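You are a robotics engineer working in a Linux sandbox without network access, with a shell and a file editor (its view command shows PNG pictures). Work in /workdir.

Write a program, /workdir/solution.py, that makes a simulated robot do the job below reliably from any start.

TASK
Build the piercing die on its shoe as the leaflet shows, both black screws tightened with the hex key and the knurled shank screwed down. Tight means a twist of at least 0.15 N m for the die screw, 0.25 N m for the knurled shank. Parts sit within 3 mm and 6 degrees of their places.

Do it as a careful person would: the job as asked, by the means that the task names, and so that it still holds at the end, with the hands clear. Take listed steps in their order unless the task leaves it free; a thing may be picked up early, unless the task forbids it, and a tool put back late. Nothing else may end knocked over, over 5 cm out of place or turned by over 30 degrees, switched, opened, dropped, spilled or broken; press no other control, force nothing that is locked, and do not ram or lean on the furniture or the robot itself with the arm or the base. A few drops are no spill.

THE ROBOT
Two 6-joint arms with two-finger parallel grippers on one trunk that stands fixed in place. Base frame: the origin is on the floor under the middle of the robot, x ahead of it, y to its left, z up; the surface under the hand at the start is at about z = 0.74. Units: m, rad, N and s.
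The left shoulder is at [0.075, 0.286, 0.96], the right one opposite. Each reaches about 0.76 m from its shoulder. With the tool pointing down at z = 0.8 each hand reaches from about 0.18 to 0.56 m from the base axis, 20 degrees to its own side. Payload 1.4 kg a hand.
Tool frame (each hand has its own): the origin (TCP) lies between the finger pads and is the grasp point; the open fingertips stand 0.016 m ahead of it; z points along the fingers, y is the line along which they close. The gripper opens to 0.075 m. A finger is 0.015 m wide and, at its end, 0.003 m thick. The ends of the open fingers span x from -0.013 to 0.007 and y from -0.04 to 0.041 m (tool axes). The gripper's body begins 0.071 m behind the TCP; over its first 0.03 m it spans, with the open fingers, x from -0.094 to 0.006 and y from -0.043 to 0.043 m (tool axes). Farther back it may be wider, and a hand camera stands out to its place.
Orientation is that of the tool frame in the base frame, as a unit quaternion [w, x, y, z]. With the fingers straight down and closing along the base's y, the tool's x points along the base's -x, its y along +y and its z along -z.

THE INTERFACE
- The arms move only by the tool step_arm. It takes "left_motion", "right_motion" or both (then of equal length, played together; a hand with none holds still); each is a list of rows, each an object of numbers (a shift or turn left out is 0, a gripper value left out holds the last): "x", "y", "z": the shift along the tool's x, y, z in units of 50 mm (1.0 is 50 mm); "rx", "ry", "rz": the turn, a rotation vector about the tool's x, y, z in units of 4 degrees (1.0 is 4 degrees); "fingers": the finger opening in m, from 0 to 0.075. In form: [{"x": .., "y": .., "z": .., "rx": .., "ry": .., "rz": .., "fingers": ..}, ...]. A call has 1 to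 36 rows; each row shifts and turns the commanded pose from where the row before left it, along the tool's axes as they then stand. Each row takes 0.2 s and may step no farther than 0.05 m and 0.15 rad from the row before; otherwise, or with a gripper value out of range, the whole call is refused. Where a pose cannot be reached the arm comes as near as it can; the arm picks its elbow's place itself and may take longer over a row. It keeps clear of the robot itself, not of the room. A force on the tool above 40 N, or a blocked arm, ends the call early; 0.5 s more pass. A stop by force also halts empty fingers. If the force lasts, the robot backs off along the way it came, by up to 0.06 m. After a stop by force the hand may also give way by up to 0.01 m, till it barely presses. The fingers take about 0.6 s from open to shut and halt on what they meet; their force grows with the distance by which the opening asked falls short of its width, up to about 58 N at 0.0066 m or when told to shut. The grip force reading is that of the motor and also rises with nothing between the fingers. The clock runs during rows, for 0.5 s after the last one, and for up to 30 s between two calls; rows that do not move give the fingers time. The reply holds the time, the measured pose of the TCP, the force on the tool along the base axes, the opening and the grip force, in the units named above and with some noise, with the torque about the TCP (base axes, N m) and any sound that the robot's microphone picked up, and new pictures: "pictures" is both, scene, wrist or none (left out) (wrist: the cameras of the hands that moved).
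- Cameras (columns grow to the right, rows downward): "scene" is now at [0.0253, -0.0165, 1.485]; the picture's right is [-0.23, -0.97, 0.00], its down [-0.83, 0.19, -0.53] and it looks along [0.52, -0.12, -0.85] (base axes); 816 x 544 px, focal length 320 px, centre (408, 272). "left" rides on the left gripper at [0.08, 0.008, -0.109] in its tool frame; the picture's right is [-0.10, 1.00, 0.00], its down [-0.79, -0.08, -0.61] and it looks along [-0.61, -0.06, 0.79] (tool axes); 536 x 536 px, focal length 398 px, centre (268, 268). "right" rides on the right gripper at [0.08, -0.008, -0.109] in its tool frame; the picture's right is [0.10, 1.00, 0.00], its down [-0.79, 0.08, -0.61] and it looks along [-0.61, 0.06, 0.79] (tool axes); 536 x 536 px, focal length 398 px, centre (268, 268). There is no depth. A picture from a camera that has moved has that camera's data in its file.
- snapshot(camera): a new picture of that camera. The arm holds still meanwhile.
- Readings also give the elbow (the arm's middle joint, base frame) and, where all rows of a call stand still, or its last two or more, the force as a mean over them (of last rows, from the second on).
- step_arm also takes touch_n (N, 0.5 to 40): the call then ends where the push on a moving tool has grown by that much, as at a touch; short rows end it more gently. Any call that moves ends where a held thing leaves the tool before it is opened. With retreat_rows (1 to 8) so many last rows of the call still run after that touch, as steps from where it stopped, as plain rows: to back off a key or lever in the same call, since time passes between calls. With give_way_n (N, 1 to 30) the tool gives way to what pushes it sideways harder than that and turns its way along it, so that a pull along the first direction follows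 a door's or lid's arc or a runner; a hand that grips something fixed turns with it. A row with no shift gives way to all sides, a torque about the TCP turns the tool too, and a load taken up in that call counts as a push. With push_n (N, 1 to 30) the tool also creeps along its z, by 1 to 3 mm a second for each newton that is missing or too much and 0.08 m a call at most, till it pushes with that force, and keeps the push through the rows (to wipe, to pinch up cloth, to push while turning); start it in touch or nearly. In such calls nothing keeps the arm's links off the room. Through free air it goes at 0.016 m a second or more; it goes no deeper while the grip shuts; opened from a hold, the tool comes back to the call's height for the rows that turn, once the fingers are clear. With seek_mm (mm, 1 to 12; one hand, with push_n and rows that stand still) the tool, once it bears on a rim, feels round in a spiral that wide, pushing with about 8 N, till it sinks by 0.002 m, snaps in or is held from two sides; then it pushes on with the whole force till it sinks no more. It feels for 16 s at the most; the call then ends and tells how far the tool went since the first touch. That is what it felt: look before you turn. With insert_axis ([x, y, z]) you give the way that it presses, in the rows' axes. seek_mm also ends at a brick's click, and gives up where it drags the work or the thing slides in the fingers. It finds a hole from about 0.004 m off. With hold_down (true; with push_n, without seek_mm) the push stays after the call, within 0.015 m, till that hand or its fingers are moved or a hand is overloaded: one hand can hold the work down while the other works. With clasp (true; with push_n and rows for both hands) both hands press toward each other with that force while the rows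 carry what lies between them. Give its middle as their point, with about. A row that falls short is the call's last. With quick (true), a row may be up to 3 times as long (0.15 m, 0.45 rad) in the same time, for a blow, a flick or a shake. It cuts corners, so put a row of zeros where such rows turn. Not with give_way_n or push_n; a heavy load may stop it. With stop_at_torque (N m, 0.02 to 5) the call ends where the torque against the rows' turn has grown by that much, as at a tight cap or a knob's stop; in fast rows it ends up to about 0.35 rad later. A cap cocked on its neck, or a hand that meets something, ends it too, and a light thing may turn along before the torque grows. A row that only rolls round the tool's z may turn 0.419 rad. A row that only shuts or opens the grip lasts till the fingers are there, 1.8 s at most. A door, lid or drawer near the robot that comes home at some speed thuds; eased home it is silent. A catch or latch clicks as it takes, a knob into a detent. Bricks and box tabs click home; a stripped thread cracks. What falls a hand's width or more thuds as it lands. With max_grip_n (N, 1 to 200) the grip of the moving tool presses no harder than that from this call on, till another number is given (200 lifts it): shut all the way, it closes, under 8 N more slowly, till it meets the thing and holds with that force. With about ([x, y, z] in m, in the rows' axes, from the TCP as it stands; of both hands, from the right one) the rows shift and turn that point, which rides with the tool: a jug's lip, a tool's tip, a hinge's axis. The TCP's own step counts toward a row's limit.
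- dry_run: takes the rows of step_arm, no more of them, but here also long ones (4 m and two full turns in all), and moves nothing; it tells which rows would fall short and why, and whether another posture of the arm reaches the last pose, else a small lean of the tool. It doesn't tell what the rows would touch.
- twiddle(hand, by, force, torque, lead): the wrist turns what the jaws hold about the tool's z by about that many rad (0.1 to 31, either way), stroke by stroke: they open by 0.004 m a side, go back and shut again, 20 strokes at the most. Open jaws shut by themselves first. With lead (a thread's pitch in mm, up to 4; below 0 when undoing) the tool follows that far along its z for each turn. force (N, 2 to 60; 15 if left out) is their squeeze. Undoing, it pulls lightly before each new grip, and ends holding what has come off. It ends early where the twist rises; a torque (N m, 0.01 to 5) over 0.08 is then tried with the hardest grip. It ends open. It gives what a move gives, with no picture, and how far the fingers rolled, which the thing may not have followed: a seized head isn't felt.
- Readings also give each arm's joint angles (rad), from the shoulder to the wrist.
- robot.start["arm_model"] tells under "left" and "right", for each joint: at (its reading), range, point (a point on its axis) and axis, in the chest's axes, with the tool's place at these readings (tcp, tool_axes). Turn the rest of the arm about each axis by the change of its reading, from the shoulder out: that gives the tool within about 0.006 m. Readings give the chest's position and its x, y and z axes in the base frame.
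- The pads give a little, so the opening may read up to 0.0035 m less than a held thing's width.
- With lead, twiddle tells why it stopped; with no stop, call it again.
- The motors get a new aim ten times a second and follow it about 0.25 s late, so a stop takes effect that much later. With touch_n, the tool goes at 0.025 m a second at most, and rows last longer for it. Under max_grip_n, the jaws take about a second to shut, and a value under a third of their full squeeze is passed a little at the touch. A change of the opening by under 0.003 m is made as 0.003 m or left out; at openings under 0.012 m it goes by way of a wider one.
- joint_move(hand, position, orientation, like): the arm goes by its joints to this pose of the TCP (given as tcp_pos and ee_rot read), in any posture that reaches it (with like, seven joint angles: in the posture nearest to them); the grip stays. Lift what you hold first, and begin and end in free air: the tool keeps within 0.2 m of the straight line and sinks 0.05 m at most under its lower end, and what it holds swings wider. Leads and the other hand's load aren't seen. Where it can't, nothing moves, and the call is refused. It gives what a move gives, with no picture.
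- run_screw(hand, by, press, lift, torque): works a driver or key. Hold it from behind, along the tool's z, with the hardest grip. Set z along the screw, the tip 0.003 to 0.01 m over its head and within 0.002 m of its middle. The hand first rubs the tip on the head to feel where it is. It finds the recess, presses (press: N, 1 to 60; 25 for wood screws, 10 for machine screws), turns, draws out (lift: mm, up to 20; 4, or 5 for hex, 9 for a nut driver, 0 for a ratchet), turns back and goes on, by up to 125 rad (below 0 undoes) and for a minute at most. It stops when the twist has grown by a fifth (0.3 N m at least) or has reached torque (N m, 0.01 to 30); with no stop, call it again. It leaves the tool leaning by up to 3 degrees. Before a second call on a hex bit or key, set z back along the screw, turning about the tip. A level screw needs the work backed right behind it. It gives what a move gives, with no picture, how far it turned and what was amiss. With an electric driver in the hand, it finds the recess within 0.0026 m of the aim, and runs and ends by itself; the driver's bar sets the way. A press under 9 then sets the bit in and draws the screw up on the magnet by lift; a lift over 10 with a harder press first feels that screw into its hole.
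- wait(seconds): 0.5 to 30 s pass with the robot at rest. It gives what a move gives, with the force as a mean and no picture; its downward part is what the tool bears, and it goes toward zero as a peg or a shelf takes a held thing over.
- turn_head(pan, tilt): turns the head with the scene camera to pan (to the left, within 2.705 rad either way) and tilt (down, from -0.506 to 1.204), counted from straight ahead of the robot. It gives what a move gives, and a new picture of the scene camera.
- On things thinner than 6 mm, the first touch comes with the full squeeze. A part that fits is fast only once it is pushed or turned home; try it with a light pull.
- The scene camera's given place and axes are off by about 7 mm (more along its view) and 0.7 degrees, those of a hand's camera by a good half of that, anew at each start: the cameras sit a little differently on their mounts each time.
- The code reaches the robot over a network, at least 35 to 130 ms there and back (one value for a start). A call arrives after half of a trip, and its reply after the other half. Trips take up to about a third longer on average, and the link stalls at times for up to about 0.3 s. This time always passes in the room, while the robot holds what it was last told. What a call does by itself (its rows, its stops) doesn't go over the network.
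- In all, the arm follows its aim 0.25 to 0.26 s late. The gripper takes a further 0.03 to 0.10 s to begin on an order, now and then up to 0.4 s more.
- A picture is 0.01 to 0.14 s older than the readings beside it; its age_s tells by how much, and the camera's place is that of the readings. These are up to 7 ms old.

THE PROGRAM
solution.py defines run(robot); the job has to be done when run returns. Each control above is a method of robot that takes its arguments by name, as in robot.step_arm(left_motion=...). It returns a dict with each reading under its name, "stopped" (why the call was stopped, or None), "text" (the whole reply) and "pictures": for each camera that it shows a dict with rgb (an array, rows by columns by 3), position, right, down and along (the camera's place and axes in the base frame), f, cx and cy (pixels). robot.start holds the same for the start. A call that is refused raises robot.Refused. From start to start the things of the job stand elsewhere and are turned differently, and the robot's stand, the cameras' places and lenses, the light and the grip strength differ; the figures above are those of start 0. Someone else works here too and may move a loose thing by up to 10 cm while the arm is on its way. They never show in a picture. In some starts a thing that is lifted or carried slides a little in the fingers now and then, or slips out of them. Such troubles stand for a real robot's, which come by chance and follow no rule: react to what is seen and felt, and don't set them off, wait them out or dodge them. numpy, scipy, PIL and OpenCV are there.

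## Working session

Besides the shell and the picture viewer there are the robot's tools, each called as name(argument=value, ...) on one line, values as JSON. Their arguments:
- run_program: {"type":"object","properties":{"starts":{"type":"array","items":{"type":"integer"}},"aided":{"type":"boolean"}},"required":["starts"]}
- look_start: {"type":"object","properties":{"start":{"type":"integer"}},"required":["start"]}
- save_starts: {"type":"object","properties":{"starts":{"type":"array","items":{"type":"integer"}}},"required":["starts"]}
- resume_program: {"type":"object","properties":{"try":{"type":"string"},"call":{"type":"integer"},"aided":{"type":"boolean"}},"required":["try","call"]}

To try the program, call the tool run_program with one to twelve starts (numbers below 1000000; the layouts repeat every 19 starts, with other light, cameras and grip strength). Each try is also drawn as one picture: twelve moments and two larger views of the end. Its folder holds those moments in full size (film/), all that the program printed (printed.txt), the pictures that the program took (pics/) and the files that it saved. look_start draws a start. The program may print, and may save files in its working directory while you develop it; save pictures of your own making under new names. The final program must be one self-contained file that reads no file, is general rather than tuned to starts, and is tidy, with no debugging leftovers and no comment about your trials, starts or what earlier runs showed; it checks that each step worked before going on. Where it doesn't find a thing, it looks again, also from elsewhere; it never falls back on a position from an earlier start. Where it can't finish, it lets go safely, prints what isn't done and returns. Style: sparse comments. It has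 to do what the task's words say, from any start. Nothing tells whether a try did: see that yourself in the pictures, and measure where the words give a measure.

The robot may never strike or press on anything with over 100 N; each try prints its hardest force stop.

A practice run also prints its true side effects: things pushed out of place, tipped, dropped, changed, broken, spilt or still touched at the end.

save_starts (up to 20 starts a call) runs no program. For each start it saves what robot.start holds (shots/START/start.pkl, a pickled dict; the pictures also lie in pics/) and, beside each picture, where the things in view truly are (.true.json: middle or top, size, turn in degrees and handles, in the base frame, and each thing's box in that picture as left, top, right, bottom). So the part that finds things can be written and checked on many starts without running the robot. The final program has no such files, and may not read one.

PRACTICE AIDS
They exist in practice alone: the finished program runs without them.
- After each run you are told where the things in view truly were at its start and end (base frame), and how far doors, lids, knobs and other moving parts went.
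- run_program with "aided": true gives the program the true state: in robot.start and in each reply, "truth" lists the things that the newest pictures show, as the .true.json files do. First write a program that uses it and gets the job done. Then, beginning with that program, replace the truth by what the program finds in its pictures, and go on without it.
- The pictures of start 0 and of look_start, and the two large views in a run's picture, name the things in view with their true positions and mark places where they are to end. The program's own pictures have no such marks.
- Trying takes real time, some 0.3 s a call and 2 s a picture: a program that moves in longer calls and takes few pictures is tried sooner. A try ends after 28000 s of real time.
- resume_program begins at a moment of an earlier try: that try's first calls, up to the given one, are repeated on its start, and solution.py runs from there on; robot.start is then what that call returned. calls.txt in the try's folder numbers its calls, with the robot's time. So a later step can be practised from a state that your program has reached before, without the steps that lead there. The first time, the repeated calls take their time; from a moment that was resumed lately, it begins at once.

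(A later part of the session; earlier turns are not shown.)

```bash
cd /workdir && cat src/m8_hands.py
```

```text
# ---------------------------------------------------------------- watching one hand with the other

class Watcher(Planner):
    """Measures a part against its hosts with both hand cameras."""

    def vantages(self, arm, points, swept):
        """Poses of the other hand, clear of this one's poses, that give some points a second line of sight."""
        observer = self.partner(arm)
        neighbour = np.vstack([arm.skeleton(T) for T in swept])
        obstacles, screen = Obstacles(self.others()), Obstacles([*self.others(), whole_hand(arm)])
        everything = Obstacles([*self.others(), *(Thing(self.held.kind, T @ self.grip) for T in swept if self.held)])
        cloud, middle, poses = self.cloud(observer, 75), points.mean(0), []
        for _ in range(3000):
            T = self.aim(observer, middle, *self.random.uniform((190, -100, 5, -25), (600, 100, 60, 25)), row=150)
            if (observer.margin(T) > 0.05 and not screen.hidden(points, (T @ observer.eye)[:3, 3]).any()
                    and self.gap(cloud, T, everything) > 20 and apart(observer.skeleton(T), neighbour) > 45):
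                poses.append(T)
                if len(poses) == 100:
                    break
        if not poses:
            return []
        own = arm.pose @ arm.eye
        rays = np.array([own, *(T @ observer.eye for T in poses)])[:, :3, 3] - middle
        sights = unit(rays) / norm(rays, axis=1)[:, None] * np.sqrt(np.clip(4 * unit(rays)[:, 2:], 0.1, 1))
        worth = abs(np.cross(sights[:, None], sights)[..., 2])
        local = apply(inverse(own), points)
        sees = (abs(local[:, :2] / local[:, 2:]) < 0.6).all() and not obstacles.hidden(points, own[:3, 3]).any()
        worth[0] *= 2 * (sees and unit(rays[0])[2] > 0.27)
        worth[:, 0] = 0
        pair = np.unravel_index(worth.argmax(), worth.shape)
        note('  vantages', len(poses), [(int(i > 0), round(norm(rays[i])), round(np.degrees(np.arctan2(*rays[i, 1::-1]))), round(np.degrees(np.arcsin(unit(rays[i])[2])))) for i in pair])  #dbg
        return [poses[i - 1] for i in pair if i]

    def observe(self, arm, vantages, seat):
        """Views of both hands, set right by a seat's hosts. The vantages are visited back and forth."""
        observer, hand = self.partner(arm), whole_hand(arm)
        views = [self.look(arm)]
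        for T in vantages:
            if norm(observer.pose[:3, 3] - T[:3, 3]) < 10 or self.approach(observer, T):
                views.append(self.look(observer))
                views[-1].screens = [hand]
        vantages.reverse()
        if self.held:
            self.held.pose = arm.pose @ self.grip
        group = Group(seat.hosts, seat.entry)
        for view in views:
            fit = Fit([view], group, group.pose, loose(2, 0.005), self.things, (7, 4, 2, 2))
            view.play = (2 if view.arm is arm else 3.5) * np.eye(3)
            if fit.share > 0.45 and fit.count > 20:
                view.pose = group.pose @ inverse(fit.pose) @ view.pose
                view.play = np.linalg.cholesky(fit.covariance[:3, :3] + 0.1 * np.eye(3))
            elif fit.count > 20: shot(self, view, 'nohost', *seat.hosts)  #dbg
            note('   host', view.arm.name, fit.share, fit.count, untwist(inverse(group.pose) @ fit.pose) * [1, 1, 1, 57, 57, 57], norm(view.play, axis=1))  #dbg
        return views

    def track(self, views):
        """Sets right how the held thing sits in the fingers, and where the hand is. The first view is its own."""
        arm, thing = self.holder, self.held
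        tool = views[0].pose @ inverse(arm.eye)
        slip = adjoint(inverse(self.grip) @ shift(z=8)) @ np.diag([1.5, 0.5, 1.5, 0.006, 0.025, 0.006])
        fit = wide_fit(views, thing, tool @ self.grip, slip, self.others(), self.random)
        before = arm.pose @ self.grip  #dbg
        if fit.share > 0.4:
            self.grip = inverse(tool) @ fit.poses[0]
            arm.astray = arm.astray + fit.pose[:3, 3] - (arm.pose @ self.grip)[:3, 3]
        thing.pose = arm.pose @ self.grip
        note('   track', len(views), fit.share, fit.count, fit.pose[:3, 3] - before[:3, 3], 'slip', fit.moved * [1.5, .5, 1.5, .34, 1.43, .34], 'arm', arm.astray, np.sqrt(fit.covariance.diagonal()[:3]) if fit.share else '')  #dbg
        for view, T in zip(views, fit.poses): shot(self, view, 'track', Thing(thing.kind, T))  #dbg


# ---------------------------------------------------------------- handling parts

# Where a part is tried when it lands on the rim of its hole.
PECKS = [(r * np.cos(a), r * np.sin(a)) for r, count in ((0, 2), (1.8, 6), (3.6, 9), (5.5, 11))
         for a in np.arange(count) * 2 * np.pi / count + r]


class Handler(Watcher):
    """Picks parts up and sets them down."""

    def descend(self, arm, goal, point, heights, tolerance=5.0):
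        """Steps down through heights above a pose, steering a point of the tool back over its place.

        Returns the pose that has to be asked for to get there.
        """
        trim = np.zeros(3)
        for _ in range(3):
            for z in heights:
                self.slide(arm, shift(*trim + z * UP) @ goal, 10)
                miss = apply(goal, point) + z * UP - apply(arm.pose, point)
                trim += 0.7 * np.clip(miss, -4, 4)
            note('   miss', miss)  #dbg
            if norm(miss[:2]) < tolerance:
                break
        if norm(miss) > 10:
            raise Trouble(f'the {arm.name} hand does not get to its place')
        return shift(*trim) @ goal

    def press_down(self, arm, goal, point, step=6.0):
        """Lowers the tool to a pose, or till it bears on something. Returns how far a point of it is short."""
        level, free = apply(goal, point)[2], min(arm.force[2], 3)
        height = short = apply(arm.pose, point)[2] - level
        while True:
            height = max(min(short - step, height - 2), -1)
            stopped = self.follow(arm, [shift(z=height) @ goal], 3)
            short = apply(arm.pose, point)[2] - level
            if stopped or height == -1 or short - height > step * (0.7 if arm.force[2] > free + 4 else 1.6):
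                note('   down', short, height, apply(arm.pose, point)[:2] - apply(goal, point)[:2], 'F', arm.force, free)  #dbg
                return short

    def spot(self, thing, view):
        """Finds a part anew near where it was."""
        others = self.others(thing)
        evidence = [Evidence(view, self.bench, [t for t in self.fixed() if t is not thing])]
        guess = Guess(thing.kind, thing.pose, evidence, others).search(8, rad(16)).or_reversed()
        if guess.quality < 0.8:
            rival = Guess(thing.kind, thing.pose, evidence, others).search(24, rad(40))
            guess = rival if rival.quality > max(guess.quality + 0.3, 0.7) else guess
        pose = guess.thing.pose
        fit = Fit([view], thing, pose, sliding(thing, pose, 1.5, 0.05, 0.5), others, (4, 3, 2, 2))
        note('  spot', thing.kind, 'q', guess.quality, guess.cover, 'share', fit.share, fit.count, guess.thing.middle - thing.middle, fit.moved if fit.share else '')  #dbg
        shot(self, view, 'spot', Thing(thing.kind, fit.pose if fit.share > 0.4 else pose))  #dbg
        if guess.quality < 0.25 and fit.share < 0.6:
            raise Lost(thing, 'is not where it was')
        thing.pose = fit.pose if fit.share > 0.4 else pose

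    def sight(self, thing, view):
        """Sets a hand right by a low or partial view of a part whose place is known."""
        others, view.play = self.others(thing), 2 * np.eye(3)
        fit = wide_fit([view], thing, thing.pose, sliding(thing, thing.pose, 0.5, 0.02), others, self.random)
        note('  sight', thing.kind, fit.share, fit.count, fit.pose[:3, 3] - fit.poses[0][:3, 3])  #dbg
        shot(self, view, 'spot', Thing(thing.kind, fit.poses[0]))  #dbg
        if fit.share > 0.4:
            view.arm.astray = view.arm.astray + fit.pose[:3, 3] - fit.poses[0][:3, 3]
            thing.pose = fit.pose

    def look_down(self, arm, thing, near):
        """A steep view of a part, from a place near a pose."""
        obstacles, screen, cloud = Obstacles(self.others()), Obstacles(self.others(thing)), self.cloud(arm, 75)
        points, best = apply(thing.pose, thing.shape.skin[::5]), (np.inf, None)
        for _ in range(600):
            T = self.aim(arm, thing.middle, *self.random.uniform((190, -70, -10, -15), (400, 70, 45, 15)))
            eye = (T @ arm.eye)[:3, 3]
            cost = (norm(eye - thing.middle) / 60 + 20 * max(0.75 - unit(eye - thing.middle)[2], 0)
                    + norm(untwist(inverse(near) @ T)[3:]))
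            if cost < best[0] and arm.margin(T) > 0.05 and self.gap(cloud, T, obstacles) > 20:
                best = min(best, (cost + 8 * screen.hidden(points, eye).mean(), T), key=lambda choice: choice[0])
        if best[1] is not None:
            self.approach(arm, best[1])
        return self.look(arm)

    def pick(self, thing, stance):
        arm, hold = stance.arm, stance.hold
        variant, hover = inverse(thing.pose) @ stance.part, shift(z=stance.rise) @ stance.tool
        eye, pinch = (hover @ arm.eye)[:3, 3], apply(stance.tool, hold.pinch)
        around = pinch + np.vstack([np.eye(3)[:2], -np.eye(3)[:2]]) * 10
        poor = unit(eye - pinch)[2] < 0.5 or Obstacles(self.others(thing)).hidden(around, eye).sum() > 1
        self.use(arm)
        if poor:
            self.spot(thing, self.look_down(arm, thing, hover))
        self.travel(arm, hover, min(stance.opening + 20, 75))
        (self.sight if poor else self.spot)(thing, self.look(arm))
        thing.pose = thing.pose @ variant
        stance.astray = (arm.astray + (stance.part - thing.pose)[:3, 3]).clip(-4, 4)
        goal = thing.pose @ hold.pose
        if norm(goal[:3, :3] - stance.tool[:3, :3]) > 0.7 or norm((goal - stance.tool)[:3, 3]) > 13:
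            raise Trouble(f'the {thing.kind} lies otherwise than it seemed')
        self.slide(arm, shift(z=stance.rise) @ goal, fingers=stance.opening)
        self.descend(arm, goal, (0, 0, 10), (min(stance.rise, 20), 10, 4, 0))
        self.stay(arm, 1, fingers=0)
        note('  grip', arm.width, hold.width, untwist(inverse(goal) @ arm.pose) * [1, 1, 1, 57, 57, 57])  #dbg
        if not -3.6 < arm.width - hold.width < 1:
            self.let_go(arm, stance)
            raise Lost(thing, 'did not come between the fingers')
        slip = untwist(inverse(arm.pose) @ goal) * (1, 0, 1, 0, 1, 0)
        self.holder, self.held, self.grip, self.clamp = arm, thing, twist(slip) @ inverse(hold.pose), arm.width
        self.slide(arm, shift(z=max(stance.rise, 35)) @ goal, 8)

    def let_go(self, arm, stance):
        if self.held:
            self.send(arm, [shift(z=1) @ arm.reading])
            self.held.pose = arm.pose @ self.grip
        self.holder = self.held = None
        self.stay(arm, 1, fingers=stance.opening)
        self.slide(arm, shift(z=stance.rise) @ arm.pose)

    def insert(self, stance):
        """Puts the held part into or onto its hosts. Returns the vantages from which that was watched."""
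        arm, seat = stance.arm, stance.seat
        hover = shift(z=stance.rise) @ stance.part @ inverse(self.grip)
        self.travel(arm, hover)
        arm.astray, jams = stance.astray, 0
        vantages = self.vantages(arm, seat.entry + np.outer((4, 12), UP), [hover, stance.tool])
        for attempt, (x, y) in enumerate(PECKS):
            if attempt % 7 == 1 or attempt == 0:
                self.track(self.observe(arm, vantages, seat))
            foot, goal = self.grip[:3, 3], shift(x, y) @ stance.part @ inverse(self.grip)
            goal = self.descend(arm, goal, foot, seat.depth + np.array((9, 5, 2.5)), 1.2)
            short = self.push_in(stance, goal, vantages)
            jams += short < seat.depth
            if short < 6 or jams == 3:
                return vantages
            note('  PECK', x, y, short)  #dbg
            self.slide(arm, shift(z=seat.depth + 10) @ goal)
        raise Trouble(f'the {self.held.kind} does not go in')

    def push_in(self, stance, goal, vantages):
        """Lowers the held part, and looks where the feel leaves a doubt. Returns how far it stuck short, or inf."""
        arm, seat, grip, astray = stance.arm, stance.seat, self.grip, stance.arm.astray
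        short = stance.drop + self.press_down(arm, shift(z=stance.drop) @ goal, grip[:3, 3])
        if short > seat.depth - 2:
            return np.inf
        if short < min(stance.drop + 3, seat.depth - 10) and self.held.kind != 'shank':
            return 0
        self.track(self.observe(arm, vantages, seat))
        foot = self.held.pose[:3, 3] - seat.entry
        note('  foot', foot)  #dbg
        if foot[2] > -4 or norm(foot[:2]) > (1.8 if self.held.kind == 'shank' else 3):
            self.grip, arm.astray = grip, astray
            return np.inf
        if foot[2] < stance.drop + 4 - seat.depth or self.held.kind == 'shank':
            return 0
        return self.press_down(arm, shift(z=stance.drop) @ stance.part @ inverse(self.grip), self.grip[:3, 3], 9)

    def set_down(self, stance):
        """Brings the held part to a seat and lets go."""
        thing, arm, seat = self.held, stance.arm, stance.seat
        self.use(arm)
        if seat.hosts:
            vantages = self.insert(stance)
        else:
            self.travel(arm, shift(z=stance.rise) @ stance.part @ inverse(self.grip))
            self.track([self.look(arm)])
            foot = self.grip[:3, 3]
            self.press_down(arm, self.descend(arm, stance.part @ inverse(self.grip), foot, (9, 4)), foot)
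        self.let_go(arm, stance)
        thing.pose, thing.seat = seat.pose, seat
        if thing.kind == 'key':  # it may lean in its stand
            thing.pose = stance.part
            self.spot(thing, self.look_down(arm, thing, arm.pose))
        elif seat.hosts:
            self.inspect(thing, self.observe(arm, vantages, seat))

    def inspect(self, thing, views):
        """Checks that a part that was let go sits in its seat."""
        seat, play = thing.seat, 0.5 if thing.shape.round else 2
        poses = [shift(z=z) @ seat.pose for z in (0, *np.arange(5, seat.depth + 3, 4))]
        fits = [Fit(views, thing, T, sliding(thing, T, play, 0.02, 1.5), self.others(thing), (4, 3, 2, 2)) for T in poses]
        best = max(fits, key=lambda fit: fit.share + 0.12 * (fit is fits[0]))
        off = best.pose[:3, 3] - seat.pose[:3, 3]
        note('  inspect', thing.kind, best.share, best.count, off, np.degrees(wrap(yaw_of(best.pose) - yaw_of(seat.pose))), [round(float(f.share), 2) for f in fits][:6], self.near(thing))  #dbg
        for view, T in zip(views, best.poses): shot(self, view, 'seat', Thing(thing.kind, T))  #dbg
        if best.share < 0.35 and fits[0].count > 30:
            raise Lost(thing, 'is not in its place')
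        if not thing.shape.round or off[2] > 3.5:
            thing.pose = best.pose
        if off[2] > 3.5 or norm(off[:2]) > 3:
            raise Trouble(f'the {thing.kind} does not sit right')
```

```bash
cd /workdir && cat src/m9_build.py src/m9_main.py
```

```text
# ---------------------------------------------------------------- the job

# The leaflet's steps: part, its places on the shoe, height of its foot there, height of the mouth that it meets,
# how early it may be let go, and the parts by which it is aimed.
STEPS = (('pin', PINS, 5, 25, (0, 3, 6), ('shoe',)),
         ('block', ((0, 0),), 25, 40, (0, 3), ('shoe', 'pin')),
         ('button', PUNCHES, 25, 41, (0, 3, 6), ('block',)),
         ('screw', SCREWS, 24.5, 41, (0, 3, 6), ('block', 'button')),
         ('pillar', PILLARS, 5.5, 25, (0,), ('shoe', 'block')),
         ('spring', PILLARS, 25, 116, (0, 8, 16), ('pillar',)),
         ('plate', ((0, 0),), 75, 116, (0,), ('shoe', 'pillar')),
         ('bush', PILLARS, 75, 116, (0, 3, 6), ('pillar',)),
         ('punch', PUNCHES, 56, 93, (0, 4, 8), ('plate',)),
         ('shank', ((0, 0),), 92.5, 103, (0,), ('plate', 'punch')))


class Builder(Screwer):
    """Works through the leaflet."""

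    def __init__(self, robot):
        super().__init__(robot)
        self.jobs = [('find the parts', 'prepare', ())]
        for step in STEPS:
            self.jobs += [(f'fit a {step[0]}', 'fit', (step, place)) for place in step[1]]
            if step[0] == 'screw':
                self.jobs += [('tighten the screws', 'tighten_screws', ()), ('put the key back', 'stow_key', ())]
        self.jobs.append(('screw the shank down', 'tighten_shank', ()))
        self.tight, self.origin = [], None

    def parts(self, kind, firm):
        return [t for t in self.things if t.kind == kind and t.firm == firm]

    def seat(self, step, place):
        kind, _, foot, mouth, _, hosts = step
        pose = self.shoe.pose @ shift(*place, foot)
        if kind in ('punch', 'shank'):
            plate = self.parts('plate', True)[0].pose
            pose = flat(*plate[:2, 3], yaw_of(plate)) @ shift(*place, foot)
        hosts = [t for t in self.things if t.firm and t.kind in hosts]
        if kind in ('spring', 'bush'):
            hosts = [min(hosts, key=lambda t: norm((t.middle - pose[:3, 3])[:2]))]
        return Seat(pose, hosts, mouth)

    def attempt(self, action, *arguments):
        """Tries an action; after a mishap the hands are emptied and what was lost is looked for."""
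        try:
            try:
                action(*arguments)
                return True
            except Lost:
                raise
            except Trouble as trouble:
                note('TROUBLE', trouble)  #dbg
                if self.held:
                    self.set_down(self.origin)
        except Lost as lost:
            note('LOST', lost)  #dbg
            self.find_again(lost.thing)
        return False

    def carry(self, thing, source, target):
        note(thing.kind, 'plan', source.arm.name, source.cost, target.cost, 'tilt', round(np.degrees(np.arctan2(source.hold.pose[0, 2], -source.hold.pose[2, 2]))), source.hold.pose[:3, 3], 'drop', target.drop, thing.middle, 'to', target.seat.pose[:3, 3])  #dbg
        self.origin = source
        self.pick(thing, source)
        self.set_down(target)

    def bring(self, kind, seat, drops):
        """Brings a loose part of a kind to a seat, and returns it."""
        for _ in range(8):
            if not self.parts(kind, False):
                self.search(self.shoe.middle, np.inf, 0)
            others = [t for t in self.things if t.firm or not (t.seat and t.seat.hosts == seat.hosts and t.kind == kind)]
            site = Site(self, Thing(kind, seat.pose), seat, drops, others)
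            ways = [(*self.route(thing, site), thing) for thing in self.parts(kind, False)]
            _, source, target, thing = min(ways, key=lambda way: (way[3] in others, way[0]), default=(0, None, None, None))
            if not source:
                raise Trouble(f'no {kind} is within reach')
            if self.attempt(self.carry, thing, source, target) and target.seat is seat:
                return thing
        raise Trouble(f'the {kind} could not be brought to its place')

    def fit(self, step, place):
        self.bring(step[0], self.seat(step, place), step[4]).firm = True

    def use_key(self):
        screws = [screw for screw in self.parts('screw', True) if screw not in self.tight]
        self.origin, strokes = self.key_plan(screws)
        self.pick(self.key, self.origin)
        for screw, stroke in zip(screws, strokes):
            save(self)  #dbg
            self.tighten(screw, stroke)
            self.tight.append(screw)
        save(self)  #dbg
        self.set_down(self.origin)

    def tighten_screws(self):
        for _ in range(4):
            self.stow_key()
            self.attempt(self.use_key)
            if len(self.tight) == 2:
                return
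        raise Trouble('the screws do not get tight')

    def stow_key(self):
        if not self.key or norm(self.key.middle - self.home.middle) > 20:
            self.bring('key', Seat(self.home.pose, [self.stand], 25), (0,))

    def tighten_shank(self):
        step, place = STEPS[-1], (0, 0)
        for _ in range(3):
            if not self.parts('shank', True):
                self.fit(step, place)
            seat = self.seat(step, place)
            seat.pose = shift(z=-5.2) @ seat.pose
            if self.attempt(self.screw_down, self.parts('shank', True)[0], seat):
                return
        raise Trouble('the shank does not get tight')

    def fetch_early(self):
        """Brings forward the parts that the die would cut off."""
        for kind, places, foot, mouth, drops, _ in STEPS[5:]:
            for thing in self.parts(kind, False):
                if thing in self.things and self.cut_off(thing):
                    fixed = [t for t in self.things if t.firm]
                    site = Site(self, thing, Seat(self.shoe.pose @ shift(*places[0], foot), (), mouth), drops, fixed)
                    _, source, target = self.route(thing, site, False)
                    if source:
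                        self.attempt(self.carry, thing, source, target)

    def prepare(self):
        self.find_fixtures()
        gather(self, self.reply)  #dbg
        self.calibrate()
        self.map_bench()
        self.take_stock()
        finish(self); save(self)  #dbg
        self.fetch_early()

    def build(self):
        while self.jobs:
            if self.calls: save(self, self.jobs[0][0])  #dbg
            _, method, arguments = self.jobs[0]
            getattr(self, method)(*arguments)
            self.jobs.pop(0)

    def withdraw(self):
        """Lays down what a hand still holds, and takes both hands away."""
        if self.held:
            arm, thing = self.holder, self.held
            for x, y in self.free_places(thing, 6):
                pose = arm.pose @ self.grip
                pose[:3, 3] = x, y, 0
                tool = shift(z=-apply(pose, thing.shape.vertices)[:, 2].min()) @ pose @ inverse(self.grip)
                if arm.margin(tool) > 0 and arm.margin(shift(z=40) @ tool) > 0:
                    self.set_down(Stance(Seat(tool @ self.grip), arm, Hold(inverse(self.grip), 0, 0, 0), tool, 40, 0, 75, 0))
                    break
        for arm in sorted(self.arms, key=lambda arm: -arm.pose[2, 3]):
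            self.park(arm)


def run(robot):
    builder = Builder(robot)
    for stage in (builder.build, builder.withdraw):
        try:
            stage()
        except (Trouble, robot.Refused) as trouble:
            print(f'Stopped: {trouble}.')
    print('Not done: ' + '; '.join(job[0] for job in builder.jobs) + '.' if builder.jobs else 'The die is built.')
```

```bash
cd /workdir && cat src/m0_geom.py src/m1_arm.py src/m5_body.py
```

```text
"""Builds the piercing die on its shoe.

Lengths are in mm. The world frame is the base frame with z = 0 on the bench top.
"""
from collections import Counter
from functools import cache
from itertools import product

import cv2
import numpy as np
from scipy.optimize import least_squares
from scipy.spatial.transform import Rotation
import pickle, time, os, sys  #dbg

cv2.setNumThreads(1)
rad = np.radians
norm = np.linalg.norm
BENCH = np.array([0, 0, 740.0])
UP = np.array([0, 0, 1.0])


class Trouble(Exception):
    """A step did not work out."""


class Lost(Trouble):
    """A thing is no longer where it was thought to be."""

    def __init__(self, thing, how):
        super().__init__(f'the {thing.kind} {how}')
        self.thing = thing


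LOG = []  #dbg
def note(*a):  #dbg
    with open('notes.txt', 'a') as f:  #dbg
        print(*[np.round(x, 2) if isinstance(x, (float, np.ndarray, np.floating)) else x for x in a], file=f)  #dbg
np.set_printoptions(precision=2, suppress=True, linewidth=170)  #dbg


# ---------------------------------------------------------------- geometry

def shift(x=0.0, y=0.0, z=0.0):
    return np.array([[1, 0, 0, x], [0, 1, 0, y], [0, 0, 1, z], [0, 0, 0, 1.0]])


def rot_x(a):
    c, s = np.cos(a), np.sin(a)
    return np.array([[1, 0, 0, 0], [0, c, -s, 0], [0, s, c, 0], [0, 0, 0, 1]])


def rot_y(a):
    c, s = np.cos(a), np.sin(a)
    return np.array([[c, 0, s, 0], [0, 1, 0, 0], [-s, 0, c, 0], [0, 0, 0, 1]])


def rot_z(a):
    c, s = np.cos(a), np.sin(a)
    return np.array([[c, -s, 0, 0], [s, c, 0, 0], [0, 0, 1, 0], [0, 0, 0, 1]])


def frame(R, p):
    T = np.eye(4)
    T[:3, :3], T[:3, 3] = R, p
    return T


def inverse(T):
    return frame(T[:3, :3].T, -T[:3, 3] @ T[:3, :3])


def apply(T, points):
    return np.asarray(points) @ T[:3, :3].T + T[:3, 3]


def twist(x):
    """Pose from a shift and a rotation vector."""
    return frame(cv2.Rodrigues(np.array(x[3:6], float))[0], x[:3])


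def untwist(T):
    return np.r_[T[:3, 3], Rotation.from_matrix(T[:3, :3]).as_rotvec()]


def adjoint(T):
    A = np.zeros((6, 6))
    A[:3, :3] = A[3:, 3:] = T[:3, :3]
    A[:3, 3:] = np.cross(T[:3, 3], T[:3, :3], axisb=0, axisc=0)
    return A


def flat(x, y, yaw=0.0, z=0.0):
    return shift(x, y, z) @ rot_z(yaw)


def about(point, angle):
    """A turn about the upright line through a point."""
    return shift(*point) @ rot_z(angle) @ shift(*-point)


def yaw_of(T):
    return np.arctan2(T[1, 0], T[0, 0])


def wrap(a, period=2 * np.pi):
    return (a + period / 2) % period - period / 2


def unit(v):
    return v / np.maximum(norm(v, axis=-1, keepdims=True), 1e-9)


def blend(A, B, t):
    return A @ twist(untwist(inverse(A) @ B) * t)


DOWN = np.diag([-1.0, 1, -1, 1])


def pointing(heading, tilt):
    """Tool turned down, its fingers leaning by tilt toward heading, the camera on the other side."""
    return rot_z(heading) @ rot_y(-tilt) @ DOWN


# ---------------------------------------------------------------- arms

WRIST = np.array([44, 0, 166.3])
UPPER, FORE, CRANK = 264.0, np.hypot(245, 60), np.arctan2(245, 60)
JOINT_AXES = (2, 1, 1, 1, 0, 2)
LINK_MASS = np.array([0, 1.0, 0.8, 0.4, 0, 0.9])
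# Slices of a finger along the tool's z: (z, lowest x, thickness). Its straight edge is at x = 7.
FINGER = np.array([(16, -3, 3), (0, -19, 6.5), (-20, -38, 14), (-35, -56, 24), (-45, -76, 33), (-60, -94, 36)])
# An arm's errors: joint zeros, sag of joints 2 to 5, backlash of joint 1, shoulder pose, camera pose.
ZERO, SAG, LASH, MOUNT, CAMERA = slice(0, 6), slice(6, 10), 10, slice(11, 17), slice(17, 23)
ERROR_MEAN = np.r_[np.zeros(6), rad([0.05, 0.22, 0.4, 1.5]), rad(0.06), 0, 0, 2, 0, rad(-0.55), np.zeros(7)]
ERROR_SPREAD = np.r_[rad([1.8] * 6), rad([0.1, 0.15, 0.4, 0.8]), rad(0.03),
                     5, 5, 5, rad([0.4, 0.4, 0.01]), 5, 5, 5, rad([0.6] * 3)]


class Arm:
    """Kinematics of one arm, with a model of how its true pose differs from its readings."""

    def __init__(self, name, start):
        self.name = name
        self.side = 1 if name == 'left' else -1
        self.base = np.array([60, 300.0 * self.side, 220])
        swing = sorted((2.583 * self.side, -3.019 * self.side))
        self.low = np.array([swing[0], -1.536, 0.45, -1.536, -1.536, -2.059])
        self.high = np.array([swing[1], 2.059, 2.95, 1.536, 1.536, 2.059])
        self.error = ERROR_MEAN.copy()
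        self.slack, self.astray = 0.0, np.zeros(3)
        self.q = self.wood = None
        self.read(start)
        self.command = self.reading
        self.opening = self.width
        self.mount = inverse(self.reading) @ camera_frame(start['pictures'][name])

    def read(self, reply):
        w, x, y, z = reply[self.name + '_ee_rot']
        self.reading = frame(Rotation.from_quat([x, y, z, w]).as_matrix(),
                             1000 * np.array(reply[self.name + '_tcp_pos']) - BENCH)
        self.force = np.array(reply[self.name + '_contact_force'])
        self.torque = np.array(reply[self.name + '_ft_torque'])
        self.width = 1000 * reply[self.name + '_gripper_width']
        q = self.solve(self.reading)
        if self.q is not None:
            self.slack = np.clip(self.slack - (q[0] - self.q[0]) / ERROR_MEAN[LASH], -1, 1)
        self.q = q

    def chain(self, q):
        """Frames of the six joints and of the tool."""
        frames = [shift(*self.base) @ rot_z(q[0])]
        for step in (shift(20) @ rot_y(q[1]), shift(z=UPPER) @ rot_y(q[2] - np.pi / 2),
                     shift(245, 0, 60) @ rot_y(q[3] - np.pi / 2), shift(z=-74) @ rot_x(q[4]),
                     rot_z(q[5]), DOWN @ shift(*WRIST)):
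            frames.append(frames[-1] @ step)
        return np.array(frames)

    def solve(self, T, straightest=0.0):
        """Joint angles for one pose or many; the arm is stretched toward those that are too far."""
        x, y, z = np.moveaxis(T[..., :3, 3] - T[..., :3, :3] @ WRIST - self.base, -1, 0)
        swing = np.arctan2(y, x)
        R = np.moveaxis(T[..., :3, :3] * (-1, 1, -1), (-2, -1), (0, 1))
        out, across = np.cos(swing) * R[0] + np.sin(swing) * R[1], np.cos(swing) * R[1] - np.sin(swing) * R[0]
        pitch = np.arctan2(out[2], R[2, 2])
        r, z = np.hypot(x, y) - 20 + 74 * np.sin(pitch), z + 74 * np.cos(pitch)
        bend = np.arccos(np.clip((r * r + z * z - UPPER ** 2 - FORE ** 2) / (2 * UPPER * FORE), -1, np.cos(straightest)))
        shoulder = np.arctan2(r, z) - np.arctan2(FORE * np.sin(bend), UPPER + FORE * np.cos(bend))
        elbow = bend - CRANK + np.pi / 2
        return np.stack([swing, shoulder, elbow, pitch - shoulder - elbow + np.pi,
                         np.arcsin(np.clip(-across[2], -1, 1)), np.arctan2(across[0], across[1])], -1)

    def load(self, q):
        """Gravity's torque on each joint in N m."""
        F = self.chain(q)
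        p = F[:, :3, 3]
        centres = np.array([p[0], (p[1] + p[2]) / 2, (p[2] + p[3]) / 2, p[4], p[4], p[5] - 46 * F[5, :3, 2]])
        mass = np.cumsum(LINK_MASS[::-1])[::-1]
        lever = np.cumsum((centres * LINK_MASS[:, None])[::-1], 0)[::-1] - mass[:, None] * p[:6]
        axes = F[range(6), :3, JOINT_AXES]
        return 0.0098 * (lever[:, 0] * axes[:, 1] - lever[:, 1] * axes[:, 0])

    def deflection(self, load, slack):
        d = self.error[ZERO].copy()
        d[1:5] += self.error[SAG] * load[1:5]
        d[0] += self.error[LASH] * slack
        return d

    def stand(self):
        return shift(*self.base + self.astray) @ twist(self.error[MOUNT]) @ shift(*-self.base)

    def true_chain(self, q, slack):
        return self.stand() @ self.chain(q + self.deflection(self.load(q), slack))

    @property
    def pose(self):
        return self.true_chain(self.q, self.slack)[6]

    @property
    def eye(self):
        """The camera's pose in the tool frame."""
        return self.mount @ twist(self.error[CAMERA])

    def joints_for(self, T):
        """The joint readings at which the tool is truly at T, or as near as they allow."""
        q = self.solve(inverse(self.stand()) @ T, self.low[2] + self.error[2] + CRANK - np.pi / 2)
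        return np.clip(q - self.deflection(self.load(q - self.deflection(self.load(q), 0)), 0), self.low, self.high)

    def nearest(self, T):
        return T if self.margin(T) >= 0 else self.true_chain(self.joints_for(T), 0)[6]

    def margin(self, T):
        """How far the joints stay from their limits at one pose or many: in rad, or in dm of reach."""
        q = self.solve(inverse(self.stand()) @ T) - self.error[ZERO]
        room = np.minimum(q - self.low, self.high - q)
        return np.minimum(room.min(-1), room[..., 2] * (0.27 + 0.64 * abs(room[..., 2])))

    def camera_jacobian(self, q, slack):
        """The camera's pose, and its motion in its own frame for a change of each error."""
        F = self.true_chain(q, slack)
        camera = F[6] @ self.eye
        back = inverse(camera)
        joints = np.array([adjoint(back @ F[i])[:, 3 + JOINT_AXES[i]] for i in range(6)]).T
        return camera, np.c_[joints, joints[:, 1:5] * self.load(q)[1:5], joints[:, 0] * slack,
                             adjoint(back @ shift(*self.base)), np.eye(6)]

    def skeleton(self, T):
        """Spheres (x, y, z, radius) that cover the arm at a tool pose."""
        F = self.chain(self.solve(T))
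        knots = np.vstack([F[1:3, :3, 3], apply(F[2], (60, 0, 60)), F[3:5, :3, 3],
                           apply(F[6], [(88, 0, -114), (-44, 0, -70), (-5, 0, 0)])])
        columns = (*knots.T, (76, 82, 72, 68, 62, 20, 58, 38))
        return np.transpose([np.interp(np.arange(0, 7.1, 0.2), range(8), column) for column in columns])

    def around(self, swing, radius, z, tilt=0.0, roll=0.0):
        """Tool pose in cylinder coordinates about the shoulder; angles in degrees."""
        return (flat(*self.base[:2], rad(swing)) @ shift(radius, 0, z) @ rot_y(-rad(tilt))
                @ rot_z(rad(roll)) @ DOWN)

    def arc(self, A, B):
        """Poses from A to B that swing about the shoulder and turn each wrist joint evenly."""
        ends = []
        for T in (A, B):
            q = self.solve(T)
            local = apply(rot_z(-q[0]), T[:3, 3] - self.base)
            ends.append(np.r_[local, q[0], q[1] + q[2] + q[3] - np.pi, q[4], q[5]])
        change = ends[1] - ends[0]
        count = int(max(norm(change[:3]) + 500 * abs(change[3]), 300 * abs(change[3:]).sum()) / 25) + 1
        path = []
        for t in np.arange(1, count + 1) / count:
            x, y, z, swing, pitch, lean, roll = ends[0] + t * change
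            path.append(shift(*self.base) @ rot_z(swing) @ shift(x, y, z) @ rot_y(pitch) @ rot_x(lean)
                        @ rot_z(roll) @ DOWN)
        return path


# ---------------------------------------------------------------- motion

def hand_cloud(side):
    """Spheres (x, y, z, radius) that cover one finger, and the rest of the hand."""
    finger = []
    for z in (16, 12, 8, 4, 0, -5, -10, -16, -23, -30, -38, -46, -55):
        low, thick = (np.interp(-z, -FINGER[:, 0], FINGER[:, i]) for i in (1, 2))
        for t in np.linspace(0, 1, 4 if z > -12 else 6):
            finger += [(7 + t * (low - 7), y, z, 0) for y in (0, thick * (1 - 0.4 * t))]
    hand = [(x, y, -70, 14) for x in np.linspace(-81, -6, 5) for y in np.linspace(-33, 33, 5)]
    hand += [(-44, 0, z, 33) for z in range(-105, -200, -22)] + [(-44, 0, -175, 44)]
    hand += [(x, 8 * side, -114, 9) for x in range(0, 80, 15)] + [(88, 8 * side, -114, 17)]
    finger, hand = np.array(finger), np.array(hand, float)
    for spheres in (finger, hand):
        spheres[:, 3] += 0.025 * norm(spheres[:, :3] - (0, 0, 10), axis=1)
    return finger, hand


def apart(a, b):
    """The gap between two sets of spheres."""
    return (norm(a[:, None, :3] - b[:, :3], axis=2) - a[:, None, 3] - b[:, 3]).min()


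def line(A, B, step=12.0):
    change = untwist(inverse(A) @ B)
    count = int(max(norm(change[:3]), 150 * norm(change[3:])) / step) + 1
    return [A @ twist(change * i / count) for i in range(1, count + 1)]


class Body:
    """Moves the arms to true poses, clear of the known things, and takes pictures."""

    def __init__(self, robot):
        self.robot = robot
        self.arms = [Arm(name, robot.start) for name in ('left', 'right')]
        self.clouds = {arm: hand_cloud(arm.side) for arm in self.arms}
        self.things = [Thing('trunk', np.eye(4))]
        self.headroom = 150.0
        self.random = np.random.default_rng(0)
        self.holder, self.held, self.grip, self.clamp = None, None, np.eye(4), 0.0
        self.calls = 0  #dbg

    def tr(self, *names): return [(t['name'][-5:], np.array(t['centre']) * 1e3 - BENCH, t['yaw'], t['tilt']) for t in getattr(self, 'truth', []) if any(n in t['name'] for n in names)]  #dbg
    def near(self, t): return min([(np.array(x['centre']) * 1e3 - BENCH - t.middle, x['yaw'], x['tilt']) for x in getattr(self, 'truth', []) if KIND.get(x['name']) == t.kind], key=lambda x: norm(x[0]), default='')  #dbg
    def others(self, *things):
        return [t for t in self.things if t not in things and t is not self.held]

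    def partner(self, arm):
        return self.arms[arm is self.arms[0]]

    def cloud(self, arm, opening):
        finger, hand = self.clouds[arm]
        finger = finger + (0, opening / 2, 0, 0)
        return np.vstack([finger, finger * (1, -1, 1, 1), hand])

    def gap(self, cloud, T, obstacles, horizon=30.0):
        points = apply(T, cloud[:, :3])
        free = np.minimum(obstacles.distance(points, horizon + 50), points[:, 2] - self.headroom)
        return min((free - cloud[:, 3]).min(), horizon)

    def raised(self, arm, T, z, inward=0):
        """The pose lifted to z, and drawn toward the shoulder or pushed out as far as the reach asks."""
        outward = unit((T[:3, 3] - arm.base) * (1, 1, 0))
        for radial in (0, -10, 10, -20, 20, -35, 35, -50, 50, -75, 75, -100, 100, -140, 140):
            pose = shift(*outward * (radial - inward) + UP * max(z - T[2, 3], 0)) @ T
            if arm.margin(pose) > 0:
                return pose
        return T

    def travel(self, arm, goal, fingers=None):
        arm.astray = np.zeros(3)
        for _ in range(3):
            if not self.follow(arm, *self.path(arm, goal, max(arm.width, fingers or 0)), fingers=fingers):
                return self.anchor(arm)
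            self.slide(arm, self.raised(arm, arm.pose, arm.pose[2, 3] + 15, 15))
        raise Trouble(f'the {arm.name} arm is blocked')

    def anchor(self, arm):
        """Names the commanded pose outright where the sum of the rows has strayed from it."""
        lag = untwist(inverse(arm.command) @ arm.reading)
        if norm(lag[:3]) > 2.5 or norm(lag[3:]) > 0.017:
            x, y, z, w = Rotation.from_matrix(arm.command[:3, :3]).as_quat().tolist()
            try:
                self.take(self.robot.joint_move(hand=arm.name, position=((arm.command[:3, 3] + BENCH) / 1000).tolist(),
                                                orientation=[w, x, y, z], like=list(self.reply[arm.name + '_joint angles'])))
                if norm(lag[:3]) > 5 or norm((arm.command - arm.reading)[:3, 3]) > 4: note('  lag', arm.name, lag[:3], untwist(inverse(arm.command) @ arm.reading)[:3], self.reply['stopped'])  #dbg
            except self.robot.Refused:
                note('  REFUSED', arm.name, lag[:3], sys.exc_info()[1])  #dbg
                if norm(lag[:3]) > 8:
                    arm.command = arm.reading

    def path(self, arm, goal, opening):
        """The lowest clear path to a pose, and the speeds along it."""
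        cloud = self.cloud(arm, opening)
        if arm is self.holder:
            cloud = np.vstack([cloud, np.insert(apply(self.grip, self.held.shape.skin), 3, 0, 1)])
        other, start = self.partner(arm), arm.pose
        load = [Thing(self.held.kind, other.pose @ self.grip)] if self.holder is other else []
        obstacles, neighbour = Obstacles(self.others() + load), other.skeleton(other.pose)

        def room(T):
            return min(self.gap(cloud, T, obstacles, 45), max(apart(arm.skeleton(T), neighbour) / 2 + 5, 0))

        ends = [(T[:3, 3], room(T)) for T in (start, goal)]
        best = None
        for inward, z in product((0, 80, 160), (0, 60, 90, 120, 150, 180, 220, 260, 310)):
            if 0 < z < min(start[2, 3], goal[2, 3]):
                continue
            a, b = (self.raised(arm, T, z, inward) for T in (start, goal))
            path = [arm.nearest(T) for T in line(start, a) + arm.arc(a, b) + line(b, goal)]
            gaps = [room(T) for T in path]
            wanted = [min(18, *(gap - 1 + 0.3 * norm(T[:2, 3] - p[:2]) for p, gap in ends)) for T in path]
            score = np.subtract(gaps, wanted).min()
            if best is None or score > best[0]:
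                best = (score, path, gaps)
            if score >= 0:
                break
        score, path, gaps = best
        if score < 0: note('  tight path', score, arm.name, start[:3, 3], goal[:3, 3], min(gaps))  #dbg
        if score < -12 and min(gaps) < 0:
            raise Trouble('no clear path')
        return path, np.clip(np.array(gaps) * 1.1, 12, 45)

    def take(self, reply):
        for arm in self.arms:
            arm.read(reply)
        self.reply = reply
        self.calls += 1  #dbg
        if reply.get('truth'): self.truth = reply['truth']  #dbg
        return reply

    def send(self, arm, commands, fingers=None, **options):
        """Plays commanded poses, one a row. Returns whether it was stopped."""
        for first in range(0, len(commands), 36):
            rows = []
            for T in commands[first:first + 36]:
                step = untwist(inverse(arm.command) @ T) / np.r_[[50] * 3, [rad(4)] * 3]
                rows.append(dict(zip(('x', 'y', 'z', 'rx', 'ry', 'rz'), step.tolist())))
                arm.command = T
            if fingers is not None:
                arm.opening = float(np.clip(fingers, 0, 75))
                rows[0]['fingers'] = arm.opening / 1000
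            reply = self.take(self.robot.step_arm(**{arm.name + '_motion': rows}, **options))
            stopped = bool(reply['stopped']) or any('out of reach' in key for key in reply)
            if stopped:
                note('  STOP', arm.name, reply['stopped'], [(k, reply[k]) for k in reply if 'reach' in k], arm.force, arm.width)  #dbg
                arm.command = arm.reading
                self.take(self.robot.wait(seconds=0.5))
            if arm is self.holder and arm.width < self.clamp - 3:
                self.held.pose = arm.pose @ self.grip
                lost, self.holder, self.held = self.held, None, None
                raise Lost(lost, 'slipped out of the fingers')
            if stopped:
                return True
        return False

    def follow(self, arm, path, speed=45.0, **options):
        """Goes through true poses at speed mm a row."""
        corners = [arm.command] + [arm.chain(arm.joints_for(T))[6] for T in path]
        steps = [untwist(inverse(A) @ B) for A, B in zip(corners, corners[1:])]
        rows = np.cumsum(np.r_[0, np.array([max(norm(s[:3]), 330 * norm(s[3:]), 1e-6) for s in steps]) / speed])
        count = int(rows[-1]) + 1
        commands = []
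        for at in np.interp(np.arange(1, count + 1) / count * rows[-1], rows, range(len(corners))):
            i = min(int(at), len(steps) - 1)
            commands.append(corners[i] @ twist(steps[i] * (at - i)))
        return self.send(arm, commands, **options)

    def slide(self, arm, goal, speed=12.0, **options):
        return self.follow(arm, line(arm.pose, goal)[1:-1] + [goal], speed, **options)

    def stay(self, arm, rows=1, **options):
        return self.send(arm, [arm.command] * rows, **options)

    def look(self, arm):
        """A picture, taken once the arm has come to rest."""
        for _ in range(6):
            before = arm.q
            self.stay(arm)
            if abs(arm.q - before).max() < 0.004:
                break
        if _ > 1: note('  settle', _, arm.force, arm.torque)  #dbg
        reply = self.robot.snapshot(camera=arm.name)
        self.calls += 1; gather(self, reply)  #dbg
        view = View(reply['pictures'][arm.name], arm)
        view.carries = self.held if arm is self.holder else None
        return view

    def park(self, arm):
        self.travel(arm, arm.around(75 * arm.side, 270, 260))

    def use(self, arm):
        """Gets the other arm out of the way."""
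        other = self.partner(arm)
        if other is not self.holder and other.q[0] * other.side < rad(70):
            self.park(other)

    def approach(self, arm, goal):
        """Takes an empty hand to a pose if there is a clear path."""
        try:
            self.travel(arm, goal, fingers=75)
        except Trouble:
            return False
        return True

    def visit(self, arm, goal):
        self.use(arm)
        return self.approach(arm, goal)

    def aim(self, arm, point, distance, turn, tilt, lean=0.0, row=130):
        """Tool pose from which the camera sees the point above the fingertips; angles in degrees."""
        heading = np.arctan2(*(point - arm.base)[1::-1])
        T = pointing(heading + rad(turn), rad(tilt)) @ rot_x(rad(lean))
        target = apply(T @ arm.eye, distance * unit(np.array([0, row - 268, 398.0])))
        return shift(*point - target) @ T
```

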